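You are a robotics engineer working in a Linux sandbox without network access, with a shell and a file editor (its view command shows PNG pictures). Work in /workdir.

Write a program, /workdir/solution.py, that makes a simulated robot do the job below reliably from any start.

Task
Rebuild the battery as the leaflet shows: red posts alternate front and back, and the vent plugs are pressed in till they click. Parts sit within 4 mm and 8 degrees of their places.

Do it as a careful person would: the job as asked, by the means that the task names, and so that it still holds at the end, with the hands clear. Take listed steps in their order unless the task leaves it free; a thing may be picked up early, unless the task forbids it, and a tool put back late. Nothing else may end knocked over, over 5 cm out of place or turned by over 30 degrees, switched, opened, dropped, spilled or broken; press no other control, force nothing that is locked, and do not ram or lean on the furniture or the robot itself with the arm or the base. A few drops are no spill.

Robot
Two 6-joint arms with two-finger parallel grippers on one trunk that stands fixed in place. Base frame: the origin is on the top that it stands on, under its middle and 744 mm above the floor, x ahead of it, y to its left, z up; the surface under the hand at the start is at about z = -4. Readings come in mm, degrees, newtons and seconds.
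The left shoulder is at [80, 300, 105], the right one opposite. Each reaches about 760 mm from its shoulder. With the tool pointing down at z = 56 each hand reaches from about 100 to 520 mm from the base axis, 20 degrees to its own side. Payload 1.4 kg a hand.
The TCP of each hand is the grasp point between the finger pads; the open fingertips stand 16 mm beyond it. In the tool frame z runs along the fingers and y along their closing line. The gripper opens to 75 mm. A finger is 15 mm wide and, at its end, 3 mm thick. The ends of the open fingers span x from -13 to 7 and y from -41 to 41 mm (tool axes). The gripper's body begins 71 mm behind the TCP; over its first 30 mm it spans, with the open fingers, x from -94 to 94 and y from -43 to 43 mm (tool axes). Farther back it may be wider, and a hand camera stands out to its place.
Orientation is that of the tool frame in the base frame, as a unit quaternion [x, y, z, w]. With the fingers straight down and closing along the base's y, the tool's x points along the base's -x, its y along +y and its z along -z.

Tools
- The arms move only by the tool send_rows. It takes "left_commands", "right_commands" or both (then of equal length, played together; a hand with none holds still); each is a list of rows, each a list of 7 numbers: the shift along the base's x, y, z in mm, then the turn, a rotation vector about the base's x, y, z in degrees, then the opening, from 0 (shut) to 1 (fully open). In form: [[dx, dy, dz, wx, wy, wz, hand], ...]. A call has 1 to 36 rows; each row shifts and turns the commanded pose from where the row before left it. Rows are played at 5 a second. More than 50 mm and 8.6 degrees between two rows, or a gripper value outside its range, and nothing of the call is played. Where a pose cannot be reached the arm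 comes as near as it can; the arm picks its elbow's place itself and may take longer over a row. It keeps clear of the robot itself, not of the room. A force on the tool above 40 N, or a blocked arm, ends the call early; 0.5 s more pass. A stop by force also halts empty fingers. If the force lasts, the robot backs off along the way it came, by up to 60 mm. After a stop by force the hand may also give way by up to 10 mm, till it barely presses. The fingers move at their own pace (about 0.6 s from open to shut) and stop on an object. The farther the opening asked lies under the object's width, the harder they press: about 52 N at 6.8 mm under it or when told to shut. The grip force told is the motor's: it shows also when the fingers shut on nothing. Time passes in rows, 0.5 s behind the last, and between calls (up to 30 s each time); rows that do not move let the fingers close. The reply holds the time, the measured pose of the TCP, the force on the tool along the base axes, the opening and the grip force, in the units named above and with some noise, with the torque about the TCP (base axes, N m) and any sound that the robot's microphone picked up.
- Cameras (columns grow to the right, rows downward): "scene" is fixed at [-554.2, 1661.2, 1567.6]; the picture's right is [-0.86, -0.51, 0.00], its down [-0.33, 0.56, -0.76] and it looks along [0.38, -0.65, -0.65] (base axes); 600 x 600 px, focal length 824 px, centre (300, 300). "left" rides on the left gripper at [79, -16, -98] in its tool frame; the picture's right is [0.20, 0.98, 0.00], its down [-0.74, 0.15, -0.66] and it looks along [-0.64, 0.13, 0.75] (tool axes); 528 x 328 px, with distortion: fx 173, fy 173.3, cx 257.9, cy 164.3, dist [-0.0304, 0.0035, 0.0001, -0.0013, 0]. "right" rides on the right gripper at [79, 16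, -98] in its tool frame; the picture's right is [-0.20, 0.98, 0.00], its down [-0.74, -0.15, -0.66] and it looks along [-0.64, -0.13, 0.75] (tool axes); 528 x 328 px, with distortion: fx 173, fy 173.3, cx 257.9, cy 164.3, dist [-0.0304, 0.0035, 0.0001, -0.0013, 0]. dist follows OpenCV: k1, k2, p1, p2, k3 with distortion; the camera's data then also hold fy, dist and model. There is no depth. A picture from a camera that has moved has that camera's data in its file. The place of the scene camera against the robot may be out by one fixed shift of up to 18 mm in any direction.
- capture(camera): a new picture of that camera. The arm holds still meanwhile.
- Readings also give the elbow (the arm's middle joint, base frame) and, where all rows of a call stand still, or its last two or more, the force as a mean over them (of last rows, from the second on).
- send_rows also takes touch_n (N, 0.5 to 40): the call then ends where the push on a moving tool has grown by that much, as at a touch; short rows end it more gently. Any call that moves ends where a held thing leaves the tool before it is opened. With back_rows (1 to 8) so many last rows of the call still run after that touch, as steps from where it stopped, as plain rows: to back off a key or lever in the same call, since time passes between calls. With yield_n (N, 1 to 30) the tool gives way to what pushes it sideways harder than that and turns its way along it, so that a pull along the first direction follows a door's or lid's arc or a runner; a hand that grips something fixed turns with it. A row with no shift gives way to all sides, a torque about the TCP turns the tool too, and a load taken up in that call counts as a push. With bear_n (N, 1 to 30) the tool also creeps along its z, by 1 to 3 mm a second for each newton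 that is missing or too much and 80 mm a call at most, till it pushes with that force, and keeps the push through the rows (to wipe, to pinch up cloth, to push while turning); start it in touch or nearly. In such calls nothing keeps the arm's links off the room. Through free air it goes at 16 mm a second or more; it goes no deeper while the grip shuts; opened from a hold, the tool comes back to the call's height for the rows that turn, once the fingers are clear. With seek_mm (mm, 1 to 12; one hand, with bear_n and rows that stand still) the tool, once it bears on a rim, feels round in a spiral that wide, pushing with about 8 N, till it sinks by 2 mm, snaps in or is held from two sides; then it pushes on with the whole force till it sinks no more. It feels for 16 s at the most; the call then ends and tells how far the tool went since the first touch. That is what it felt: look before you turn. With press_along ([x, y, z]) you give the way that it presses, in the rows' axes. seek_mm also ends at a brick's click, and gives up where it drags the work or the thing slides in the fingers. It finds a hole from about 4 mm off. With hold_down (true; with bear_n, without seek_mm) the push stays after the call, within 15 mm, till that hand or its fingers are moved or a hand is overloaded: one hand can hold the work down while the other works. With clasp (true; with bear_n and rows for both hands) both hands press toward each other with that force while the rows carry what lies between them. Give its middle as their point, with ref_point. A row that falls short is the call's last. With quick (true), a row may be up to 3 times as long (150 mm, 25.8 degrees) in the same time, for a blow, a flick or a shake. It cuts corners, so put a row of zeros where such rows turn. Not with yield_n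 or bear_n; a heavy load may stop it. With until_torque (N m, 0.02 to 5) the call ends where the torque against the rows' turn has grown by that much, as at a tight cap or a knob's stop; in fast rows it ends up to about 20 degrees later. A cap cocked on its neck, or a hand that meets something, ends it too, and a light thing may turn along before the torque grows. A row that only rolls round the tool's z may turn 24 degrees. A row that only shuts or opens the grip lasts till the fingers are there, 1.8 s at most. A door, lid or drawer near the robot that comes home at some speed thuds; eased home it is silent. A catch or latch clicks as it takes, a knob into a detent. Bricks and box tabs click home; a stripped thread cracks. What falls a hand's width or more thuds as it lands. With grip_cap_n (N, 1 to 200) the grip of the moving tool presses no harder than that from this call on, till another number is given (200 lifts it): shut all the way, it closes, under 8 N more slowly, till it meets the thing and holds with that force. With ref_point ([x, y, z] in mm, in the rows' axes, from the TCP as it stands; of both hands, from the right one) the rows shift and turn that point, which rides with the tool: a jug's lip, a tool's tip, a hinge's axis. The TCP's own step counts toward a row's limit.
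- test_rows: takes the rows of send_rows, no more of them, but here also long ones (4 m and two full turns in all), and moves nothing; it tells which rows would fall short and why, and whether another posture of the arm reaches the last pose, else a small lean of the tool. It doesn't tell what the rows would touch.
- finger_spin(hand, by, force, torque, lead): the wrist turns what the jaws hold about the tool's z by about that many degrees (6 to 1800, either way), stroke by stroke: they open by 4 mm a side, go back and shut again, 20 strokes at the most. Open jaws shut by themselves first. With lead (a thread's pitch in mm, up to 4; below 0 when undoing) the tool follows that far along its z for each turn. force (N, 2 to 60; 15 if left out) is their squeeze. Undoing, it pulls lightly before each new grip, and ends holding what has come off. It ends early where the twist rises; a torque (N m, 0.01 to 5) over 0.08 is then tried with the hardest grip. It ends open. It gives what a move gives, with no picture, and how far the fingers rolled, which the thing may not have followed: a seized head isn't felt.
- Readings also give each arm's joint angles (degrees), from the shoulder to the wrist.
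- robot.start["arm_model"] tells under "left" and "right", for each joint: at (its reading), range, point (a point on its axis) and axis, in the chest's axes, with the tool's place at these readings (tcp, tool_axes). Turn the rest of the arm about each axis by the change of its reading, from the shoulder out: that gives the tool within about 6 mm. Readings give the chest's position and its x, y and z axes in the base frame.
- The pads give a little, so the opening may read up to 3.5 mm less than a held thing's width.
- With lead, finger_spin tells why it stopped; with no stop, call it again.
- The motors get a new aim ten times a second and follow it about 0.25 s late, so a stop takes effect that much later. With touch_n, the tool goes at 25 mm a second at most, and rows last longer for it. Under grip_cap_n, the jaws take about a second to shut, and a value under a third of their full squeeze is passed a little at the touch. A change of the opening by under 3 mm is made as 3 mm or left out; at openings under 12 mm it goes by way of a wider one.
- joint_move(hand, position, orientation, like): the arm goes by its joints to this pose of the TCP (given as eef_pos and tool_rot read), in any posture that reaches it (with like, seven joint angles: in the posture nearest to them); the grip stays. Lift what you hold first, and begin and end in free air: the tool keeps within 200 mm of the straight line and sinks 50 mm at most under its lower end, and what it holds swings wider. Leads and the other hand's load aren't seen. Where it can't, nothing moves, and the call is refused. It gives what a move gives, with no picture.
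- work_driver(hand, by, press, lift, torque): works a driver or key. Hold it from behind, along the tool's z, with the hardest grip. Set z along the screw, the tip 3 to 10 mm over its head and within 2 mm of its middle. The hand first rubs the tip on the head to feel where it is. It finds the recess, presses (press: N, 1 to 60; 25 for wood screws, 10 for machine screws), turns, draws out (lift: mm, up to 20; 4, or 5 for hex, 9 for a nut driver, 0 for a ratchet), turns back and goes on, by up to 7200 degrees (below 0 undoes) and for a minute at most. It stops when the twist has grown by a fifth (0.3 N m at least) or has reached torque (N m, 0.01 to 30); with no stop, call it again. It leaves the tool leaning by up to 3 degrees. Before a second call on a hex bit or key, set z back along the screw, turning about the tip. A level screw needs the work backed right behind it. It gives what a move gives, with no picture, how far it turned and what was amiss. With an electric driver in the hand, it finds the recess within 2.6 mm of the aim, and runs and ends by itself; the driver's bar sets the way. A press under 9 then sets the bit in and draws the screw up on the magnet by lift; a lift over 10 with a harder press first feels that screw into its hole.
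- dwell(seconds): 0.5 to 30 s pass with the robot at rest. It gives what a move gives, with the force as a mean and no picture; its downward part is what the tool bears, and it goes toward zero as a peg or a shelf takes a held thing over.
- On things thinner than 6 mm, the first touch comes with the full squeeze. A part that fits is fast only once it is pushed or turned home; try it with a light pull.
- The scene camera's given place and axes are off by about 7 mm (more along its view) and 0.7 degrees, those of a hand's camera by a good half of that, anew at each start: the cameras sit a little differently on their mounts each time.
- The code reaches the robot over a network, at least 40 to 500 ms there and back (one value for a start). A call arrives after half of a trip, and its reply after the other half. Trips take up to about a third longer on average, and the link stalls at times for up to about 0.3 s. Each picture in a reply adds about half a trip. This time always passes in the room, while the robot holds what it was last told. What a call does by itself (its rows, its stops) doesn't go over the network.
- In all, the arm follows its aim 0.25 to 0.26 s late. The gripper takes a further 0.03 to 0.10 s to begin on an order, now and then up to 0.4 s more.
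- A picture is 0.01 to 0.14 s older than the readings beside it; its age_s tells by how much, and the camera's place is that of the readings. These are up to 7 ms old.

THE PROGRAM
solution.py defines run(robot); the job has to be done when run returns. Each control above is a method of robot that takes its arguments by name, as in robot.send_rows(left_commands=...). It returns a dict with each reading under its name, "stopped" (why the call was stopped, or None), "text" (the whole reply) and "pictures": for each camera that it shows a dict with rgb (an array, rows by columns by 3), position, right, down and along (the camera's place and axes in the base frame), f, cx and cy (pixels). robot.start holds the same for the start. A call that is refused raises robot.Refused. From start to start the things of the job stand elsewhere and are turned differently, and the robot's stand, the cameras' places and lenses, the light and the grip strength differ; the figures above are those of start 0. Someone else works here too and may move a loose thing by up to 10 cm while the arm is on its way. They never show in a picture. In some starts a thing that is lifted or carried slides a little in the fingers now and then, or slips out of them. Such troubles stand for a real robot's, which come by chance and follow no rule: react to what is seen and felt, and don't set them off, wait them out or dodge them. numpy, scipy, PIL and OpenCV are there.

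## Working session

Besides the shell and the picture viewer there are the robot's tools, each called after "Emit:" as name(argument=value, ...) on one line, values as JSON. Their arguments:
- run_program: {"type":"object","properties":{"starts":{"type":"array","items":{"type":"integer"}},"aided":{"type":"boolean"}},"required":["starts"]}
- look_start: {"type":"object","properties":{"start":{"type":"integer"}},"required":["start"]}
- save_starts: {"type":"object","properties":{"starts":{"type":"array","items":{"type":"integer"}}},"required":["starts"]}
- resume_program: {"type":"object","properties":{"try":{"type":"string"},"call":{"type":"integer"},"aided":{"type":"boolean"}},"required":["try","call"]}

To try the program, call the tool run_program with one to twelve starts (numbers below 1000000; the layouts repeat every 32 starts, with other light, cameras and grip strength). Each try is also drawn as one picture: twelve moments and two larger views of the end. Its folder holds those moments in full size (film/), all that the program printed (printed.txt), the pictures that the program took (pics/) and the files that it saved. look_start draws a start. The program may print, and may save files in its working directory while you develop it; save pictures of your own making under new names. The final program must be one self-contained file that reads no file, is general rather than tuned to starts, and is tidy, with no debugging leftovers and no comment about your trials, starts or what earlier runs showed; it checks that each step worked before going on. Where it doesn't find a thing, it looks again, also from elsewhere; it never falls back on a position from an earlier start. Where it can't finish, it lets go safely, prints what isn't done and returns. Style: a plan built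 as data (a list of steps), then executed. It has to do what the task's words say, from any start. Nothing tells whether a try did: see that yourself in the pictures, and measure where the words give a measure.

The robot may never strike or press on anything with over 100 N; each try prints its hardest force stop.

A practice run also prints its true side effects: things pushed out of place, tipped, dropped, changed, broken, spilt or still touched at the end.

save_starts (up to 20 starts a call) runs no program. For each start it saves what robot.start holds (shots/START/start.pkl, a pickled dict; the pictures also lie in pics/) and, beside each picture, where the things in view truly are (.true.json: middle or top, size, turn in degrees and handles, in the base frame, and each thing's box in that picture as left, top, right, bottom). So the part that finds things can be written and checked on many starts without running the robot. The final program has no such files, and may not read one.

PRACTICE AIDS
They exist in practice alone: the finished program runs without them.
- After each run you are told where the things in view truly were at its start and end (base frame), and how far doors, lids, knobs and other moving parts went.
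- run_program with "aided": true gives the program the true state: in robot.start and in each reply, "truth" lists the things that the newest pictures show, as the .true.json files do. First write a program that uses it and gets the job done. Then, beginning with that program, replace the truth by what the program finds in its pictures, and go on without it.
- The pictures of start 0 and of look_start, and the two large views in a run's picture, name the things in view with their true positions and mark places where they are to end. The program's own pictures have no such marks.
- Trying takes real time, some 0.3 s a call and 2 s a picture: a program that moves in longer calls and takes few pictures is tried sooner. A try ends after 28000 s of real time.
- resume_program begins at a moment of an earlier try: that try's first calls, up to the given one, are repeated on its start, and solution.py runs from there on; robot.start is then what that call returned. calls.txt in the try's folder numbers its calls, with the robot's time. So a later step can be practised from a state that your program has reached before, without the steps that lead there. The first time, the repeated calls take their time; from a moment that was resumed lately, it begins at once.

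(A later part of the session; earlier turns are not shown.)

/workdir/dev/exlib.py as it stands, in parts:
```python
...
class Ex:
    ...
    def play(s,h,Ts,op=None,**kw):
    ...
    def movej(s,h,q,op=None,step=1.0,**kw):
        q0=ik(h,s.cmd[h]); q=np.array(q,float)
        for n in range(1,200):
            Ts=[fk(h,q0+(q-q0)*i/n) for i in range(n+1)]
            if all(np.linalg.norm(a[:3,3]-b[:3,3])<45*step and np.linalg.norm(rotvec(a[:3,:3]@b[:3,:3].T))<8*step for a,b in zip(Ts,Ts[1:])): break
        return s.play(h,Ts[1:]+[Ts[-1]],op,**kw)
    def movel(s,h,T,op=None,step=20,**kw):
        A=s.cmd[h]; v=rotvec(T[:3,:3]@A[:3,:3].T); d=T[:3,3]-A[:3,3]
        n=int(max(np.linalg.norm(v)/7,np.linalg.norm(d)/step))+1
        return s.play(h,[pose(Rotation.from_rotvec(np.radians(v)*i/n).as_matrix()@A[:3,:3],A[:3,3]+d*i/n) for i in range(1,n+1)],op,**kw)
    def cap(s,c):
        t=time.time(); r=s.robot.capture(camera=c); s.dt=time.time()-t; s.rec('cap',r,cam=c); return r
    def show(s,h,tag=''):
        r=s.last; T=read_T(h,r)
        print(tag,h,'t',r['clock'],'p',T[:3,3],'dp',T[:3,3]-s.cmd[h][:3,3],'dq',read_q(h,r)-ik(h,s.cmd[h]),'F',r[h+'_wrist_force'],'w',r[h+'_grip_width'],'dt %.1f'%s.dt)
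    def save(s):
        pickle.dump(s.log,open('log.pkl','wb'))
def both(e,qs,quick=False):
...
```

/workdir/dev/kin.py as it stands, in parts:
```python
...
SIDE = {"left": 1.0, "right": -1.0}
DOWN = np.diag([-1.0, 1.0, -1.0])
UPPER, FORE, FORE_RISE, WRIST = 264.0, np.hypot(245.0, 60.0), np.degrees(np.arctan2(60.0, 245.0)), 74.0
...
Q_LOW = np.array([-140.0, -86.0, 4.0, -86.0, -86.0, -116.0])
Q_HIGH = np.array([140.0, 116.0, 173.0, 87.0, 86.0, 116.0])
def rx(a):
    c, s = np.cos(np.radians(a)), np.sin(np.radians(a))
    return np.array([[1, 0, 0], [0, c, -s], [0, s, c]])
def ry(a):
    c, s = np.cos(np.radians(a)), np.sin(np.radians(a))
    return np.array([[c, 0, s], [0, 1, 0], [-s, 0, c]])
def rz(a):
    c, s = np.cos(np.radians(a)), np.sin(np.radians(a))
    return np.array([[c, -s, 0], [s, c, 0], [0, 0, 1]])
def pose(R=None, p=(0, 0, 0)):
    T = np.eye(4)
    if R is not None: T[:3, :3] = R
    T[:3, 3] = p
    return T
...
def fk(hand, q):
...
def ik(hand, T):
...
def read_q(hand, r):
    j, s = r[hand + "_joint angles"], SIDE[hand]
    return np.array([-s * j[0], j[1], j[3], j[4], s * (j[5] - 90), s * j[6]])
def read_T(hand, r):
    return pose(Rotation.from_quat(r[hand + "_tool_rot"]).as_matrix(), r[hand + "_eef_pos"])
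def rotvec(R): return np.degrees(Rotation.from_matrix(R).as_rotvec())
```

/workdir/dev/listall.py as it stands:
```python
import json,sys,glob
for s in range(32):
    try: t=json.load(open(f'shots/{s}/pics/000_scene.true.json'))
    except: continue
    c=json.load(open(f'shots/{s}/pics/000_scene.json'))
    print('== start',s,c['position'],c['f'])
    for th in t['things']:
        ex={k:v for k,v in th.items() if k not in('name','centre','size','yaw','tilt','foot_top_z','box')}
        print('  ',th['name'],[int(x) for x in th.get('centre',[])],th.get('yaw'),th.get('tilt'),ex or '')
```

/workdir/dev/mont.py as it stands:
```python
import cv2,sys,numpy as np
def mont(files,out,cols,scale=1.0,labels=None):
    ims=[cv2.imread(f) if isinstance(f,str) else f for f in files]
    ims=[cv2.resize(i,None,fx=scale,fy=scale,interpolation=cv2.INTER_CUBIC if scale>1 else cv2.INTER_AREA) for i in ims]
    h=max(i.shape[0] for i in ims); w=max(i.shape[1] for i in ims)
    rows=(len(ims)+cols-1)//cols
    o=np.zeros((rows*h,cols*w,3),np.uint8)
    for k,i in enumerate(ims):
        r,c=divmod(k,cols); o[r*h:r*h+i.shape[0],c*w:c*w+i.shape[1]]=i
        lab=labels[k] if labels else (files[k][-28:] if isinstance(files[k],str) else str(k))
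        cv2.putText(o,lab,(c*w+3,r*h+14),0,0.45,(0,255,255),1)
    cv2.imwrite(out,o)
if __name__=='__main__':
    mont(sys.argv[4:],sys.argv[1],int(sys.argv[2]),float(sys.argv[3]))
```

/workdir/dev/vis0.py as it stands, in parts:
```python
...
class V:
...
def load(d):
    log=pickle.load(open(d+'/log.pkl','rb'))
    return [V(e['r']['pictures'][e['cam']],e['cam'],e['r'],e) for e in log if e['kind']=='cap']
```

```bash
cd /workdir; cat > dev/fit0.py <<'E'
from vis0 import *
import sys
from scipy.optimize import least_squares
def se3(x): return pose(Rotation.from_rotvec(np.radians(x[3:6])).as_matrix(),x[:3])
def frames(hand,q):
    A=rz(q[0]); p0=np.array([60.0,300*SIDE[hand],105]); p1=p0+A@[20,0,0]; p2=p1+A@ry(q[1])@[0,0,UPPER]; p3=p2+A@ry(q[1]+q[2]-90)@[245,0,60]
    B=A@ry(q[1]+q[2]+q[3]-180); p4=p3+B@[0,0,-74]; B2=B@rx(q[4]); R=B2@rz(q[5])@DOWN
    return np.array([p0,p1,p2,p3,p4,p4]),np.array([A[:,2],A[:,1],A[:,1],A[:,1],B[:,0],B2[:,2]]),R
def torque(hand,q):
    P,A,R=frames(hand,q)
    ms=[(1,1.24,(P[1]+P[2])/2),(2,0.85,(P[2]+P[3])/2),(3,0.46,P[3]*.25+P[4]*.75),(4,0.35,P[4]),(5,0.7,P[4]+R@[8,0,70])]
    return np.array([sum(np.cross(c-P[j],[0,0,-9.81*m])@A[j]/1000 for k,m,c in ms if k>=j) for j in range(6)])
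if __name__=='__main__':
 for d in sys.argv[1:]:
    vs=load(d); C=pickle.load(open(d+'/ba.pkl','rb'))[0]
    M={}
    for h in SIDE:
        a=np.median([np.linalg.inv(v.T)@v.C for v in vs if v.hand==h],axis=0); M[h]=pose(Rotation.from_matrix(a[:3,:3]).as_matrix(),a[:3,3])
    for v in vs: v.q=ik(v.hand,v.C@np.linalg.inv(M[v.hand])); v.tq=torque(v.hand,v.q); v.lag=ik(v.hand,v.cmd)-v.q
    N=18
    def res(x,show=False):
        G=se3(x[:6]); out=[]
        for v,c in zip(vs,C):
            p=x[7:].reshape(2,N)[int(v.hand=='right')]
            c=c.copy(); c[:3,3]*=1+x[6]/100; c=G@c
            q=v.q+p[6:12]+p[12:18]*v.tq
            m=fk(v.hand,q)@M[v.hand]@se3(p[:6])
            out.append(np.r_[c[:3,3]-m[:3,3],4*rotvec(c[:3,:3]@m[:3,:3].T)])
            if show and v.hand=='left': print(v.q.round(),out[-1],ik(v.hand,c@np.linalg.inv(M[v.hand]@se3(p[:6])))-v.q)
        return np.r_[np.ravel(out),x[7:]*np.tile([.3]*3+[2]*3+[.2]*6+[.2]*6,2)]
    s=least_squares(res,np.zeros(7+2*N),loss='soft_l1',max_nfev=12); r=s.fun[:6*len(vs)].reshape(-1,6)
    print(d,s.x[:7],'\n',s.x[7:].reshape(2,N),'rms',r.std(0))
 res(s.x,True)
E
cd dev; python3 fit0.py ../runs/006_start{20,2,29}
```

```text
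../runs/006_start20 [-15.11  -0.5   -1.73   0.     1.8   -0.59   1.07] 
 [[ 1.58  2.57  1.4  -0.13  0.41 -0.54 -1.35  1.04  0.23  0.57 -1.09 -2.33 -0.   -0.07 -0.28  0.55  0.88 -0.19]
 [-0.78  3.35  1.51 -0.38  0.14  0.56  0.47  0.99  0.31  3.21 -1.74  1.57 -0.   -0.07  0.16  1.49  0.69 -0.13]] rms [6.38 4.74 4.01 4.09 3.93 0.87]
../runs/006_start2 [-16.09  -1.01 -13.16   0.     1.33   1.34   2.58] 
 [[ 0.85  0.78  4.26 -0.17  0.04 -0.    0.68 -0.39 -0.69  1.38  1.62 -2.39  0.    0.1   0.42  0.66  1.38  0.51]
 [-0.74 -0.43 -0.62  0.37 -0.37 -0.31  1.16  0.33  1.45 -1.17  0.1   4.62  0.    0.06 -0.23  0.11  1.   -2.08]] rms [0.99 1.03 0.6  0.42 0.42 0.62]
../runs/006_start29 [-42.89  -1.96  -6.91   0.29   4.23  -0.12   4.09] 
 [[ 0.95  1.42  1.82  0.21 -0.14 -0.19 -1.64  0.25  0.14  2.51  2.39  0.15 -0.    0.09  0.09  0.49  0.96 -0.61]
 [-3.7  -3.71 -3.65 -0.21 -0.07  0.06 -0.72  0.56  2.48  3.86 -1.    2.02  0.    0.07 -0.19  1.03  1.02 -1.5 ]] rms [5.47 1.34 1.56 0.89 2.99 0.7 ]
[  50.  -25.   95.   85.   24. -110.] [-0.15 -0.83  1.53  1.09  0.97 -0.25] [-1.79  0.26  0.45  2.96  2.55  0.09]
[  25.  -25.   95.   86.   25. -109.] [-1.48 -0.24  0.68  0.87  0.77  0.76] [-1.53  0.21  0.61  2.98  2.47  0.12]
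[   0.  -25.   95.   87.   25. -110.] [-0.11  0.86  0.14  0.02  1.09  0.57] [-1.33  0.48  0.4   3.01  2.12 -0.04]
[ -25.  -25.   95.   87.   25. -109.] [-1.32  1.   -0.84 -0.56  0.53  0.49] [-1.54  0.1   0.77  2.94  2.01  0.24]
[ -50.  -25.   95.   86.   25. -109.] [ 0.21  0.23 -0.91 -0.24  1.49  0.65] [-1.55  0.5   0.46  3.03  1.89  0.35]
[ -74.  -25.   95.   86.   25. -110.] [ 1.26  0.2  -0.76  0.02  2.02  0.51] [-1.18  0.52  0.34  2.92  1.6  -0.02]
[ -60.   14.   56.   83.   25. -111.] [-1.24 -3.14  0.49 -0.25  0.22 -0.99] [-2.06  1.4  -0.38  3.26  2.18  0.36]
[ -40.   15.   55.   83.   25. -110.] [ 1.02 -1.5  -0.11 -0.61  0.54 -0.44] [-1.71  1.32 -0.19  3.11  1.98  0.18]
[ -20.   15.   55.   84.   25. -110.] [-4.48 -0.95  1.26 -0.5  -2.86 -0.38] [-2.07 -0.39  2.11  1.92  2.45  0.43]
[  -0.   15.   55.   84.   25. -110.] [ 4.07  0.62 -1.14 -0.57  1.9  -0.83] [-1.49  1.86 -0.72  3.42  1.91 -0.16]
[  20.   15.   55.   84.   25. -110.] [-0.29 -0.18  1.33  0.92 -0.21 -0.52] [-1.64  0.71  0.56  2.74  2.32 -0.08]
[  40.   15.   55.   84.   25. -110.] [ 0.21 -0.05  1.61  1.33  0.32 -0.46] [-1.65  0.84  0.39  2.75  2.43 -0.09]
[ 60.  15.  55.  84. -24. 109.] [ 0.01 -0.59  1.45  1.56  0.41 -0.45] [-1.67  1.   -0.12  3.14  2.85 -0.03]
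[ 40.  14.  55.  84. -25. 110.] [-0.83  1.67  0.74  0.63 -0.26  0.31] [-1.34  1.    0.13  3.03  2.6  -0.1 ]
[ 20.  15.  55.  84. -25. 110.] [-0.72 -0.31  1.15  0.61 -0.73  0.32] [-1.66  0.66  0.52  2.79  2.73  0.23]
[ -0.  14.  56.  83. -25. 110.] [ 2.17 -0.66 -0.22  0.57  0.8   0.32] [-1.76  1.5  -0.43  3.3   2.81  0.3 ]
[-20.  15.  55.  84. -25. 110.] [ 0.75  0.81  0.12 -0.96  0.06  0.14] [-1.47  0.82  0.71  2.63  2.35  0.12]
[-40.  15.  55.  84. -25. 110.] [ 1.15 -0.81  0.48 -0.64  0.66  0.16] [-1.62  1.19  0.09  2.91  2.4   0.27]
[-49. -25.  95.  86. -25. 110.] [ 0.09 -0.96  0.07  0.01  1.64  0.43] [-1.88  0.45  0.6   2.75  2.44  0.64]
[-25. -25.  95.  87. -25. 109.] [-0.21 -1.24  0.16 -0.36  1.37 -1.  ] [-2.    0.58  0.45  2.87  2.43  0.36]
[  0. -25.  95.  87. -25. 109.] [-0.2  -1.98 -0.82  0.26  1.16 -0.73] [-2.33  0.4   0.63  2.78  2.84  0.66]
[ 25. -25.  95.  86. -25. 110.] [-1.14 -1.15 -0.81  0.16  0.25 -0.61] [-1.81  0.09  0.85  2.81  2.68  0.16]
[ 50. -25.  94.  86. -25. 110.] [-0.62 -0.69 -0.52  0.68  0.78 -0.21] [-1.62  0.24  0.59  2.95  2.83 -0.01]
[ 75. -25.  95.  86. -25. 110.] [-0.69 -0.26 -0.06  0.82  0.85 -0.51] [-1.36  0.4   0.43  2.96  2.72 -0.35]
[ 30.   5.  83.  85. -11. 100.] [-0.37  1.24  0.31  0.03  0.02  1.11] [-1.43  0.67  0.56  2.67  2.54  0.22]
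[10. 15. 72. 86. 10. 60.] [ 0.47 -1.04 -1.57  0.48 -0.21  1.46] [-1.81  0.67  1.11  2.26  2.51  0.69]
[-20.   1.  87.  87.   1.  30.] [ 0.85  0.12 -0.56 -0.01  1.5   0.71] [-1.45  0.92  0.62  2.6   2.28  0.14]
[-35.  18.  70.  86. -14.   0.] [ 1.   -0.46 -0.58 -0.21  0.37  0.62] [-1.53  1.1   0.43  2.5   2.41  0.21]
[-11.  -9.  97.  87.   9. -29.] [ 0.39 -0.87 -0.11 -0.17  1.84 -0.58] [-1.87  0.82  0.53  2.77  2.16  0.23]
[ 15.   9.  79.  85.  -9. -59.] [-0.33  0.17 -0.15  1.08  0.01 -0.1 ] [-1.67  0.64  0.85  2.38  2.69  0.15]
[  30.    1.   88.   86.   -1. -100.] [ 0.21  0.16 -0.87 -0.02  0.3  -0.31] [-1.63  0.69  0.79  2.43  2.38  0.06]
[ 0.  5. 83. 86. -0. -0.] [ 0.53  0.23 -0.31 -0.23  1.13  0.5 ] [-1.52  0.95  0.53  2.65  2.33  0.16]
```

```bash
cd /workdir; python3 dev/listall.py | grep -A16 "start 22"; cat > dev/e3.py <<'E'
import os
def run(robot):
    t0=time.time(); print(os.cpu_count(), os.getcwd())
    e=Ex(robot)
    def go(q,cap=True):
        both(e,{h:q for h in SIDE})
        if cap:
            for h in SIDE: e.cap(h)
    go([0,0,70,80,0,0],False)
    for y in (60,30,0,-30,-60): go([y,-20,92,86,25,-110])
    go([-20,10,70,86,0,-40]); go([20,10,70,86,0,40])
    for y in (60,30,0,-30,-60): go([y,5,70,86,-25,110])
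    go([0,-10,80,86,0,0],False)
    def look(h,p,yaw,tilt,back):
        R=rz(yaw)@ry(-tilt)@DOWN
        T=pose(R,np.array(p)-R@back); q=ik(h,T)
        if q is None or (q<Q_LOW).any() or (q>Q_HIGH).any(): print('no',p,yaw,tilt,q); return
        up=q.copy(); up[1]=min(q[1],5); up[2]=75-up[1]; up[3]=86
        e.movej(h,up); e.movej(h,q); e.cap(h); e.movej(h,up)
    tr=robot.start['truth']
    for p,ys in LOOKS:
        for h,yaw,tilt,back in ys: look(h,p,yaw,tilt,np.array(back,float))
        e.movej(h,[0,-10,80,86,0,0])
    e.movej('left',[-70,-25,85,60,0,0]); 
    for roll in (0,90,-90):
        e.movej('right',[30,5,68,86,0,roll]); e.cap('left'); e.cap('scene')
    e.movej('right',[0,5,68,86,0,0],op=0); e.cap('left'); e.cap('scene');e.cap('right')
    e.movej('left',[0,0,70,70,0,0])
    for op in (1,0.66,0.33,0):
        e.play('left',[e.cmd['left']]*4,op=op); e.cap('left'); e.show('left')
    q=np.array([0,10,70,80,0,0.]); e.movej('left',q); e.show('left')
    for d in [3]+[.3]*3+[-.3]*9+[.3]*9+[-2,2,0,0]:
        q=q+d; e.play('left',[fk('left',q)]); print('%.1f'%(q[0]),read_q('left',e.last)-[0,10,70,80,0,0],e.last['left_wrist_force'])
    e.save(); print('real',time.time()-t0,t0%10000)
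E
```

```text
== start 22 [-125.6, 442.1, 864.2] 581.4
   lead plate pack [602, 149, 52] 9.0 0 
   lead plate pack [354, 7, 9] -74.0 90 
   lead plate pack [409, -203, 52] -50.0 0 
   lead plate pack [203, 35, 52] -81.0 0 
   lead plate pack [428, -137, 52] -97.0 0 
   lead plate pack [131, 142, 52] 137.0 0 
   battery lid [429, -506, 20] 1.0 7 
   lead link [74, -551, 3] -164.0 0 
   lead link [152, -84, 3] -161.0 0 
   lead link [155, -173, 3] 62.0 0 
   lead link [441, -339, 9] -101.0 0 
   lead link [58, -172, 3] -171.0 0 
   plus terminal cover [339, -338, 14] -2.0 0 
   vent plug [298, -243, 8] -16.0 180 
   vent plug [299, -349, 16] 84.0 0 
   vent plug [295, -389, 16] 84.0 0 
```

Emit:
run_program(starts=[22], aided=true)

```text
start 22: the program crashed; ended at 185 s after 134 calls; force stops 0; side effects: none; picture: runs/007_start22/film.png
truly, at the start (base frame, mm): lead plate pack middle [602.0, 149.0, 52.0], turned 9.0 degrees; lead plate pack middle [354.0, 7.0, 9.0], turned -74.0 degrees; lead plate pack middle [409.0, -203.0, 52.0], turned -50.0 degrees; lead plate pack middle [203.0, 35.0, 52.0], turned -81.0 degrees; lead plate pack middle [428.0, -137.0, 52.0], turned -97.0 degrees; lead plate pack middle [131.0, 142.0, 52.0], turned 137.0 degrees; battery lid middle [429.0, -506.0, 20.0], turned 1.0 degrees; lead link middle [74.0, -551.0, 3.0], turned -164.0 degrees; lead link middle [152.0, -84.0, 3.0], turned -161.0 degrees; lead link middle [155.0, -173.0, 3.0], turned 62.0 degrees; lead link middle [441.0, -339.0, 9.0], turned -101.0 degrees; lead link middle [58.0, -172.0, 3.0], turned -171.0 degrees; plus terminal cover middle [339.0, -338.0, 14.0], turned -2.0 degrees; vent plug middle [298.0, -243.0, 8.0], turned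 -16.0 degrees; vent plug middle [299.0, -349.0, 16.0], turned 84.0 degrees; vent plug middle [295.0, -389.0, 16.0], turned 84.0 degrees
truly, at the end (base frame, mm): lead plate pack middle [602.0, 149.0, 52.0], turned 9.0 degrees; lead plate pack middle [354.0, 7.0, 9.0], turned -74.0 degrees; lead plate pack middle [409.0, -203.0, 52.0], turned -50.0 degrees; lead plate pack middle [203.0, 35.0, 52.0], turned -81.0 degrees; lead plate pack middle [428.0, -137.0, 52.0], turned -97.0 degrees; lead plate pack middle [131.0, 142.0, 52.0], turned 137.0 degrees; battery lid middle [429.0, -506.0, 20.0], turned 1.0 degrees; lead link middle [74.0, -551.0, 3.0], turned -164.0 degrees; lead link middle [152.0, -84.0, 3.0], turned -161.0 degrees; lead link middle [155.0, -173.0, 3.0], turned 62.0 degrees; lead link middle [441.0, -339.0, 9.0], turned -101.0 degrees; lead link middle [58.0, -172.0, 3.0], turned -171.0 degrees; plus terminal cover middle [339.0, -338.0, 14.0], turned -2.0 degrees; vent plug middle [299.0, -349.0, 16.0], turned 84.0 degrees; vent plug middle [295.0, -389.0, 16.0], turned 84.0 degrees; vent plug middle [291.0, -428.0, 16.0], turned 84.0 degrees
2 /workdir/runs/007_start22
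no (203, 35, 80) -150 25 [-52.5   8.6  85.4  89.4 -24.8 -98.2]
 left t 177.8 p [409.5 300.5 295.5] dp [-1.   0.5 -1.3] dq [-0.1 -0.9  1.5 -1.   0.5  0.2] F [-2.2, -0.5, -3.0] w 75.0 dt 0.5
 left t 179.6 p [409.4 300.4 295.5] dp [-1.1  0.4 -1.3] dq [-0.1 -0.9  1.5 -1.   0.5  0.2] F [-1.2, -0.9, -1.7] w 49.9 dt 0.6
 left t 181.4 p [409.4 300.4 295.5] dp [-1.1  0.4 -1.3] dq [-0.1 -0.9  1.5 -1.   0.5  0.2] F [-0.3, -1.2, -1.5] w 25.0 dt 0.4
 left t 183.2 p [409.4 300.3 295.5] dp [-1.1  0.3 -1.3] dq [-0.1 -0.9  1.5 -1.   0.5  0.2] F [-1.7, -0.3, -1.3] w 0.0 dt 0.6
 left t 184.8 p [397.9 299.6 228.1] dp [ 0.4 -0.4  2.3] dq [-0.2 -0.4  0.1 -0.4  0.4  0.2] F [-2.2, -0.4, -1.5] w 0.0 dt 1.0
Traceback (most recent call last):
  File "solution.py", line 140, in run
    q=q+d; e.play('left',[fk('left',q)]); print('%.1f'%(q[0]),read_q('left',e.last)-[0,10,70,80,0,0],e.last['left_wrist_force'])
           ~~~~~~^^^^^^^^^^^^^^^^^^^^^^^
  File "solution.py", line 75, in play
    t=time.time(); r=s.robot.send_rows(**{h+'_commands':rows},**kw); s.rec('rows',r,hand=h)
                     ~~~~~~~~~~~~~~~~~^^^^^^^^^^^^^^^^^^^^^^^^^^^^^
Refused: row 1 steps farther than a row can; nothing moved
```

```bash
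cd /workdir; cat >> dev/vis0.py <<'E'
import glob,json,re
def loadp(d,scene=False):
    s=int(re.search(r'start(\d+)',d).group(1)); st=pickle.load(open(f'/workdir/shots/{s}/start.pkl','rb'))
    M={h:np.linalg.inv(read_T(h,st))@V(st['pictures'][h],'x',{}).C for h in SIDE}; out=[]
    for f in sorted(glob.glob(d+'/pics/*.png'),key=lambda f:int(f.split('/')[-1].split('_')[0])):
        h=f[:-4].split('_')[-1]
        if h=='scene' and not scene: continue
        p=json.load(open(f[:-3]+'json')); p['rgb']=cv2.imread(f)[...,::-1].copy()
        v=V(p,'x',{}); v.hand=h; v.file=f
        if h in SIDE: v.T=v.C@np.linalg.inv(M[h]); v.q=ik(h,v.T)
        out.append(v)
    return out
E
cd dev; python3 -c "
from vis0 import *
from mont import mont
vs=loadp('../runs/007_start22'); print(len(vs))
ix=[26,27,28,29,31,33,35,36,39,40,42,43,44,45,49]
mont([vs[i].rgb[::-1,::-1,::-1].copy() for i in ix],'../view/a.png',3,1.25,[str(i) for i in ix])"
```

```text
51
```

View /workdir/view/a.png

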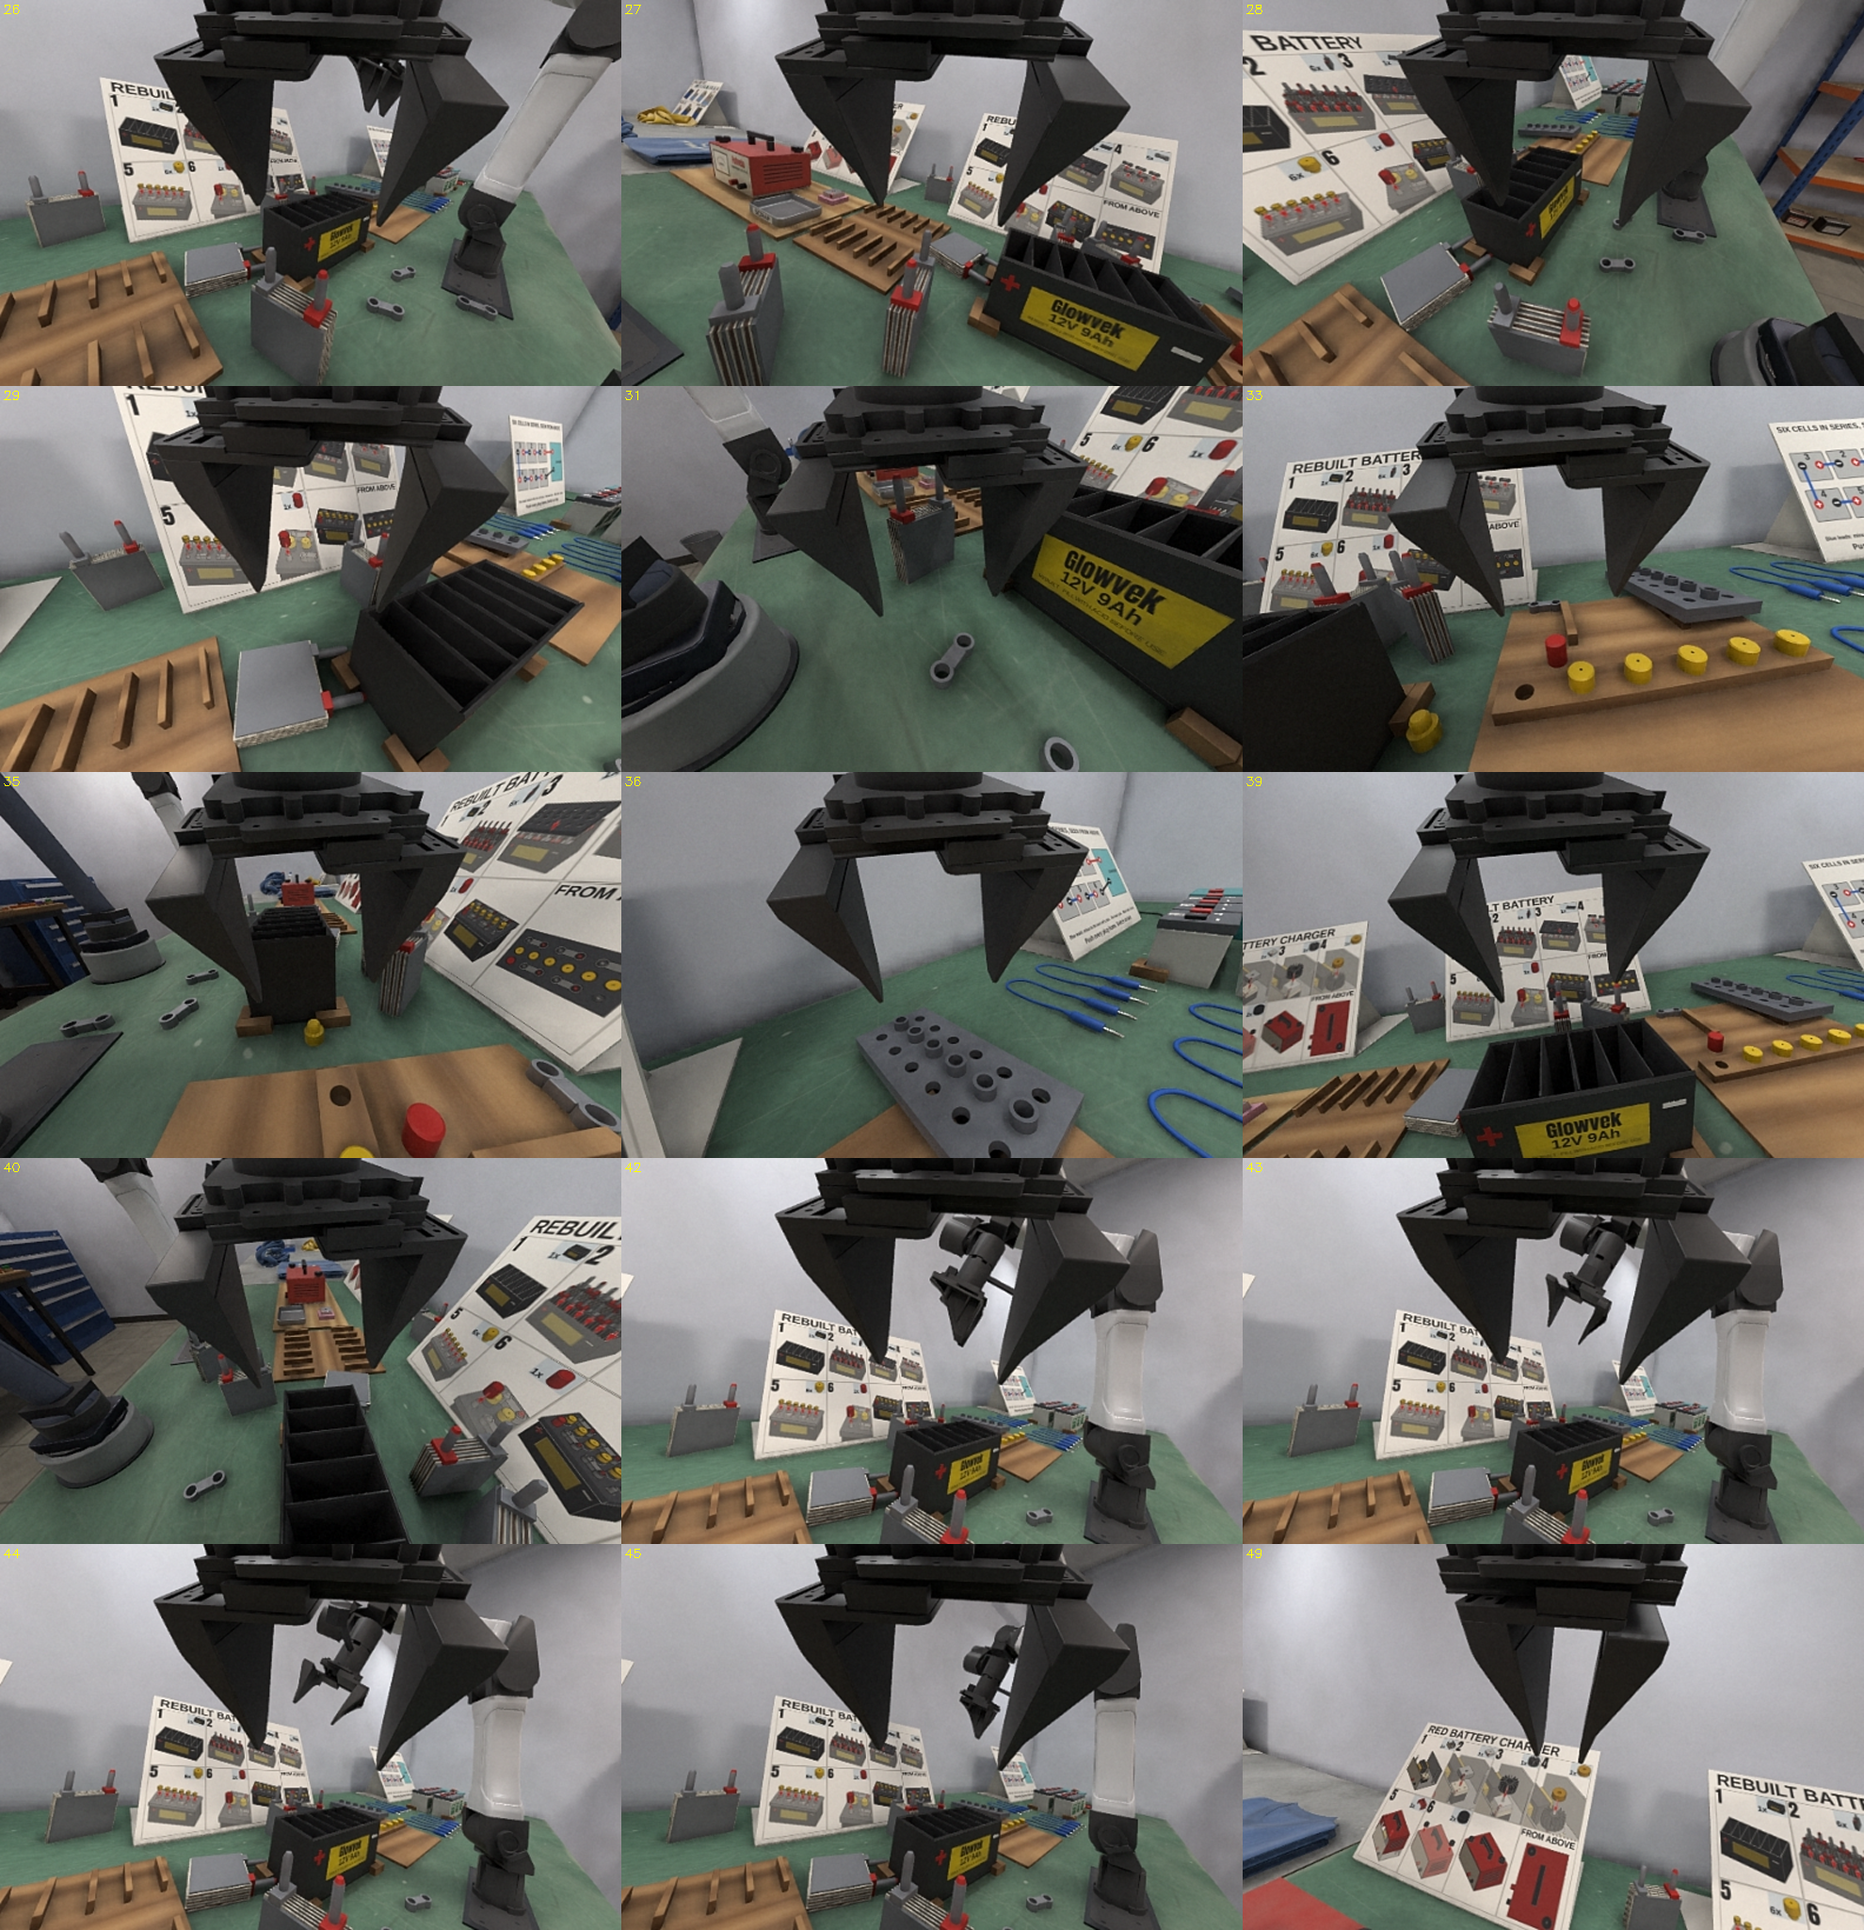

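```bash
cd /workdir; cat > dev/e4.py <<'E'
def run(robot):
    e=Ex(robot); h='left'
    try:
        q0=np.array([0,10,70,80,0,0.]); q=q0.copy(); e.movej('left',q-3,op=0.2); e.movej('left',q); e.show('left')
        for d in [.2]*3+[-.3]*9+[.3]*7+[-2,2,0]:
            q=q+d; e.play('left',[fk('left',q)]); print('%.1f'%(q[0]),read_q('left',e.last)-q0,e.last['left_wrist_force'],e.last['clock'])
        e.movej(h,[70,0,80,86,0,0])
        T=pose(rz(70)@ry(-10)@DOWN,[140,520,60]); e.movej(h,ik(h,T)); e.show(h)
        T=T.copy(); T[2,3]=-5; r=e.movel(h,T,step=3,touch_n=4); e.show(h); print([l for l in r['text'].split('\n') if not l.startswith(('right','chest'))])
        def raw(rows,**kw):
            r=robot.send_rows(left_commands=rows,**kw); print(rows[0],len(rows),kw,r['clock'],r['left_eef_pos'],r['left_wrist_force'],r['stopped'],[k for k in r if k not in robot.start]); return r
        raw([[0,0,0,0,0,0,.2]]*2)
        for i in range(5): raw([[0,0,-3,0,0,0,.2]])
        raw([[0,0,20,0,0,0,.2]]*2)
        raw([[0,0,-5,0,0,0,.2]]*4)
        r=raw([[0,0,0,0,0,0,.2]]*6,bear_n=15,press_along=[0,0,-1]); print(r['text'][-200:])
        raw([[0,0,0,0,0,0,.2]]*2)
        raw([[0,0,20,0,0,0,.2]]*2)
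        raw([[0,0,-8,0,0,0,.2]]*4)
        r=raw([[0,0,0,0,0,0,.2]]*3,bear_n=10,press_along=[0,0,-1],seek_mm=3); print([l for l in r['text'].split('\n') if not l.startswith(('right','chest'))])
        raw([[0,0,20,0,0,0,.2]]*2)
        for op in (.22,.25,.3,.15,.1):
            r=robot.send_rows(left_commands=[[0,0,0,0,0,0,op]]); print(op*75,r['left_grip_width'],r['clock'])
    finally: e.save()
E
cat dev/kin.py dev/exlib.py dev/e4.py > solution.py
```

```text
(no output)
```

Emit:
run_program(starts=[22], aided=true)

```text
start 22: the program ran to its end; ended at 66 s after 46 calls; force stops 0; side effects: none; picture: runs/008_start22/film.png
truly, at the start (base frame, mm): lead plate pack middle [602.0, 149.0, 52.0], turned 9.0 degrees; lead plate pack middle [354.0, 7.0, 9.0], turned -74.0 degrees; lead plate pack middle [409.0, -203.0, 52.0], turned -50.0 degrees; lead plate pack middle [203.0, 35.0, 52.0], turned -81.0 degrees; lead plate pack middle [428.0, -137.0, 52.0], turned -97.0 degrees; lead plate pack middle [131.0, 142.0, 52.0], turned 137.0 degrees; battery lid middle [429.0, -506.0, 20.0], turned 1.0 degrees; lead link middle [74.0, -551.0, 3.0], turned -164.0 degrees; lead link middle [152.0, -84.0, 3.0], turned -161.0 degrees; lead link middle [155.0, -173.0, 3.0], turned 62.0 degrees; lead link middle [441.0, -339.0, 9.0], turned -101.0 degrees; lead link middle [58.0, -172.0, 3.0], turned -171.0 degrees; plus terminal cover middle [339.0, -338.0, 14.0], turned -2.0 degrees; vent plug middle [298.0, -243.0, 8.0], turned -16.0 degrees; vent plug middle [299.0, -349.0, 16.0], turned 84.0 degrees; vent plug middle [295.0, -389.0, 16.0], turned 84.0 degrees
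truly, at the end (base frame, mm): lead plate pack middle [602.0, 149.0, 52.0], turned 9.0 degrees; lead plate pack middle [354.0, 7.0, 9.0], turned -74.0 degrees; lead plate pack middle [409.0, -203.0, 52.0], turned -50.0 degrees; lead plate pack middle [203.0, 35.0, 52.0], turned -81.0 degrees; lead plate pack middle [428.0, -137.0, 52.0], turned -97.0 degrees; lead plate pack middle [131.0, 142.0, 52.0], turned 137.0 degrees; battery lid middle [429.0, -506.0, 20.0], turned 1.0 degrees; lead link middle [74.0, -551.0, 3.0], turned -164.0 degrees; lead link middle [152.0, -84.0, 3.0], turned -161.0 degrees; lead link middle [155.0, -173.0, 3.0], turned 62.0 degrees; lead link middle [441.0, -339.0, 9.0], turned -101.0 degrees; lead link middle [58.0, -172.0, 3.0], turned -171.0 degrees; plus terminal cover middle [339.0, -338.0, 14.0], turned -2.0 degrees; vent plug middle [298.0, -243.0, 8.0], turned -16.0 degrees; vent plug middle [299.0, -349.0, 16.0], turned 84.0 degrees; vent plug middle [295.0, -389.0, 16.0], turned 84.0 degrees
ts allow a turn about the tool's z of"]
[0, 0, -3, 0, 0, 0, 0.2] 1 {} 33.5 [139.1, 520.9, 15.2] [-0.1, -0.5, 7.1] None ["left joints allow a turn about the tool's z of"]
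[0, 0, -3, 0, 0, 0, 0.2] 1 {} 34.4 [139.0, 521.0, 15.0] [-0.6, -1.5, 9.9] None ["left joints allow a turn about the tool's z of"]
[0, 0, -3, 0, 0, 0, 0.2] 1 {} 35.2 [139.0, 521.0, 14.9] [-1.3, -1.5, 13.6] None ["left joints allow a turn about the tool's z of"]
[0, 0, 20, 0, 0, 0, 0.2] 2 {} 36.2 [138.0, 518.9, 36.8] [-0.4, -0.8, -2.8] None ["left joints allow a turn about the tool's z of"]
[0, 0, -5, 0, 0, 0, 0.2] 4 {} 37.6 [139.3, 521.1, 24.5] [0.0, 1.9, 1.1] None ["left joints allow a turn about the tool's z of"]
[0, 0, 0, 0, 0, 0, 0.2] 6 {'bear_n': 15, 'press_along': [0, 0, -1]} 39.5 [139.1, 521.3, 14.8] [-0.6, -2.0, 15.1] None ['left_mean force', 'right_mean force', "left joints allow a turn about the tool's z of"]
: [195.9, -299.0, 342.2]
left joints allow a turn about the tool's z of: [120.0, -120.0]
chest position: [0.0, 0.0, 104.8]
chest axes: [[1.0, 0.0, 0.0001], [0.0, 1.0, 0.0003], [-0.0001, -0.0003, 1.0]]
[0, 0, 0, 0, 0, 0, 0.2] 2 {} 40.5 [139.1, 521.3, 14.8] [-1.3, -2.3, 14.8] None ['left_mean force', 'right_mean force', "left joints allow a turn about the tool's z of"]
[0, 0, 20, 0, 0, 0, 0.2] 2 {} 41.5 [137.6, 517.6, 34.4] [1.5, -0.2, -3.4] None ["left joints allow a turn about the tool's z of"]
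[0, 0, -8, 0, 0, 0, 0.2] 4 {} 43.0 [139.3, 521.6, 15.2] [0.1, -1.2, 9.7] None ["left joints allow a turn about the tool's z of"]
[0, 0, 0, 0, 0, 0, 0.2] 3 {'bear_n': 10, 'press_along': [0, 0, -1], 'seek_mm': 3} 59.8 [139.7, 521.8, 15.0] [-0.2, 0.6, 12.1] None ['left_mean force', 'right_mean force', "left joints allow a turn about the tool's z of", 'the left tool went since the first touch']
['clock: 59.8', 'left_eef_pos: [139.7, 521.8, 15.0]', 'left_tool_rot: [-0.571, 0.816, 0.053, 0.072]', 'left_wrist_force: [-0.2, 0.6, 12.1]', 'left_mean force: [-0.29, -1.86, 10.62]', 'left_wrist_torque: [-0.04, 0.13, 0.05]', 'left_grip_width: 14.6', 'left_grip_force: 0.1', 'left_joint angles: [-70.1, -2.5, 0.0, 132.0, 40.2, 90.3, 0.0]', 'left_elbow: [63.1, 307.9, 369.0]', "left joints allow a turn about the tool's z of: [120.0, -120.0]", 'the left tool went since the first touch: [0.2, 0.2, 0.0]']
[0, 0, 20, 0, 0, 0, 0.2] 2 {} 60.8 [138.2, 517.8, 37.5] [0.8, -0.1, -3.0] None ["left joints allow a turn about the tool's z of"]
16.5 17.4 62.1
18.75 17.4 63.0
22.5 22.6 64.0
11.25 11.5 65.0
7.5 7.0 66.0
```

```bash
cd /workdir; head -31 runs/008_start22/printed.txt | cut -c1-330 | sed 's/"left joints.*//'
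```

```text
 left t 2.8 p [399.1 297.6 227.5] dp [ 1.6 -2.4  1.7] dq [-0.2 -0.4  0.2 -0.7 -0.5 -0.4] F [-3.1, 1.3, -3.4] w 14.6 dt 0.8
0.2 [-0.  -0.1  0.4 -0.3 -0.5 -0.4] [-0.3, -0.7, 0.4] 3.6
0.4 [ 0.3 -0.1  0.4 -0.3 -0.4  0. ] [-0.2, -0.1, 1.8] 4.5
0.6 [ 0.5  0.2  0.5 -0.1 -0.1  0.1] [1.6, 0.0, 1.7] 5.3
0.3 [ 0.3  0.2  0.5  0.  -0.1  0.1] [-0.3, -0.5, 0.2] 6.1
0.0 [ 0.4  0.1  0.5 -0.1 -0.3  0.1] [0.7, -0.4, 1.6] 7.0
-0.3 [ 0.2  0.1  0.5 -0.1 -0.3 -0.2] [-1.3, 0.7, -2.4] 7.8
-0.6 [-0.2  0.   0.1 -0.2 -0.3 -0.2] [-1.5, 0.3, -4.1] 8.6
-0.9 [-0.4 -0.1 -0.1 -0.5 -0.8 -0.8] [2.2, -0.1, 0.4] 9.4
-1.2 [-0.9 -0.3 -0.8 -0.6 -0.9 -1.1] [3.0, 0.7, 1.3] 10.3
-1.5 [-1.2 -0.8 -1.2 -0.9 -1.  -1.2] [4.0, 0.7, 2.3] 11.1
-1.8 [-1.4 -1.  -1.3 -1.1 -1.4 -1.5] [0.2, 0.5, -1.4] 11.9
-2.1 [-1.6 -1.2 -2.  -1.3 -1.8 -2. ] [-0.9, -0.2, -1.3] 12.8
-1.8 [-1.7 -1.2 -1.9 -1.3 -1.7 -1.9] [4.7, -0.3, 3.8] 13.6
-1.5 [-1.5 -1.2 -1.7 -1.4 -1.6 -1.8] [3.1, 0.2, 2.8] 14.4
-1.2 [-1.2 -1.2 -1.4 -1.4 -1.5 -1.6] [2.8, -0.2, 2.0] 15.2
-0.9 [-1.  -1.2 -0.8 -1.4 -1.5 -1.4] [4.1, -1.0, 3.7] 16.1
-0.6 [-0.5 -1.1 -0.5 -1.1 -1.4 -1.1] [-1.3, -0.2, -0.7] 16.9
-0.3 [-0.3 -0.8 -0.6 -0.9 -1.  -0.9] [-1.2, -1.3, -0.2] 17.7
0.0 [-0.1 -0.4 -0.4 -0.4 -0.8 -0.4] [0.1, -0.3, 1.7] 18.6
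-2.0 [-1.4 -1.2 -0.8 -1.8 -1.8 -1.8] [-0.8, 1.1, -4.5] 19.4
0.0 [-0.1 -0.8 -0.3 -0.5 -0.6 -0.5] [-2.5, -0.5, -1.0] 20.3
0.0 [-0.1 -0.6 -0.3 -0.4 -0.6 -0.4] [0.0, 0.1, 0.9] 21.1
 left t 25.8 p [137.7 523.5  59.2] dp [-2.3  3.5 -0.8] dq [ 0.8  1.3 -1.   0.3  0.  -0.3] F [1.1, 2.4, 0.4] w 14.6 dt 1.2
STOP stopped in row 18 (left hand): the force on the tool changed by as much as was asked; the commanded pose now lies on the row's line, as far along as the tool got
 left t 30.0 p [138.6 520.1  15.6] dp [-1.4  0.1 20.6] dq [ 0.3 -2.6 -2.8  5.3  0.  -0.3] F [-0.8, -0.1, -0.5] w 14.6 dt 2.5
['clock: 30.0', 'left_eef_pos: [138.6, 520.1, 15.6]', 'left_tool_rot: [-0.571, 0.816, 0.05, 0.072]', 'left_wrist_force: [-0.8, -0.1, -0.5]', 'left_wrist_torque: [0.0, -0.02, -0.04]', 'left_grip_width: 14.6', 'left_grip_force: 0.1', 'left_joint angles: [-70.3, -2.7, 0.0, 132.0, 40.6, 90.0, -0.3]', 'left_elbow: [62.9, 307.1, 369.2
[0, 0, 0, 0, 0, 0, 0.2] 2 {} 31.1 [138.5, 520.2, 15.6] [-0.4, -1.5, -0.6] None ['left_mean force', 'right_mean force', 
[0, 0, -3, 0, 0, 0, 0.2] 1 {} 31.9 [139.2, 520.8, 15.4] [-1.2, -0.7, 1.0] None [
[0, 0, -3, 0, 0, 0, 0.2] 1 {} 32.7 [139.1, 520.9, 15.2] [-0.9, 0.1, 4.7] None [
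[0, 0, -3, 0, 0, 0, 0.2] 1 {} 33.5 [139.1, 520.9, 15.2] [-0.1, -0.5, 7.1] None [
```

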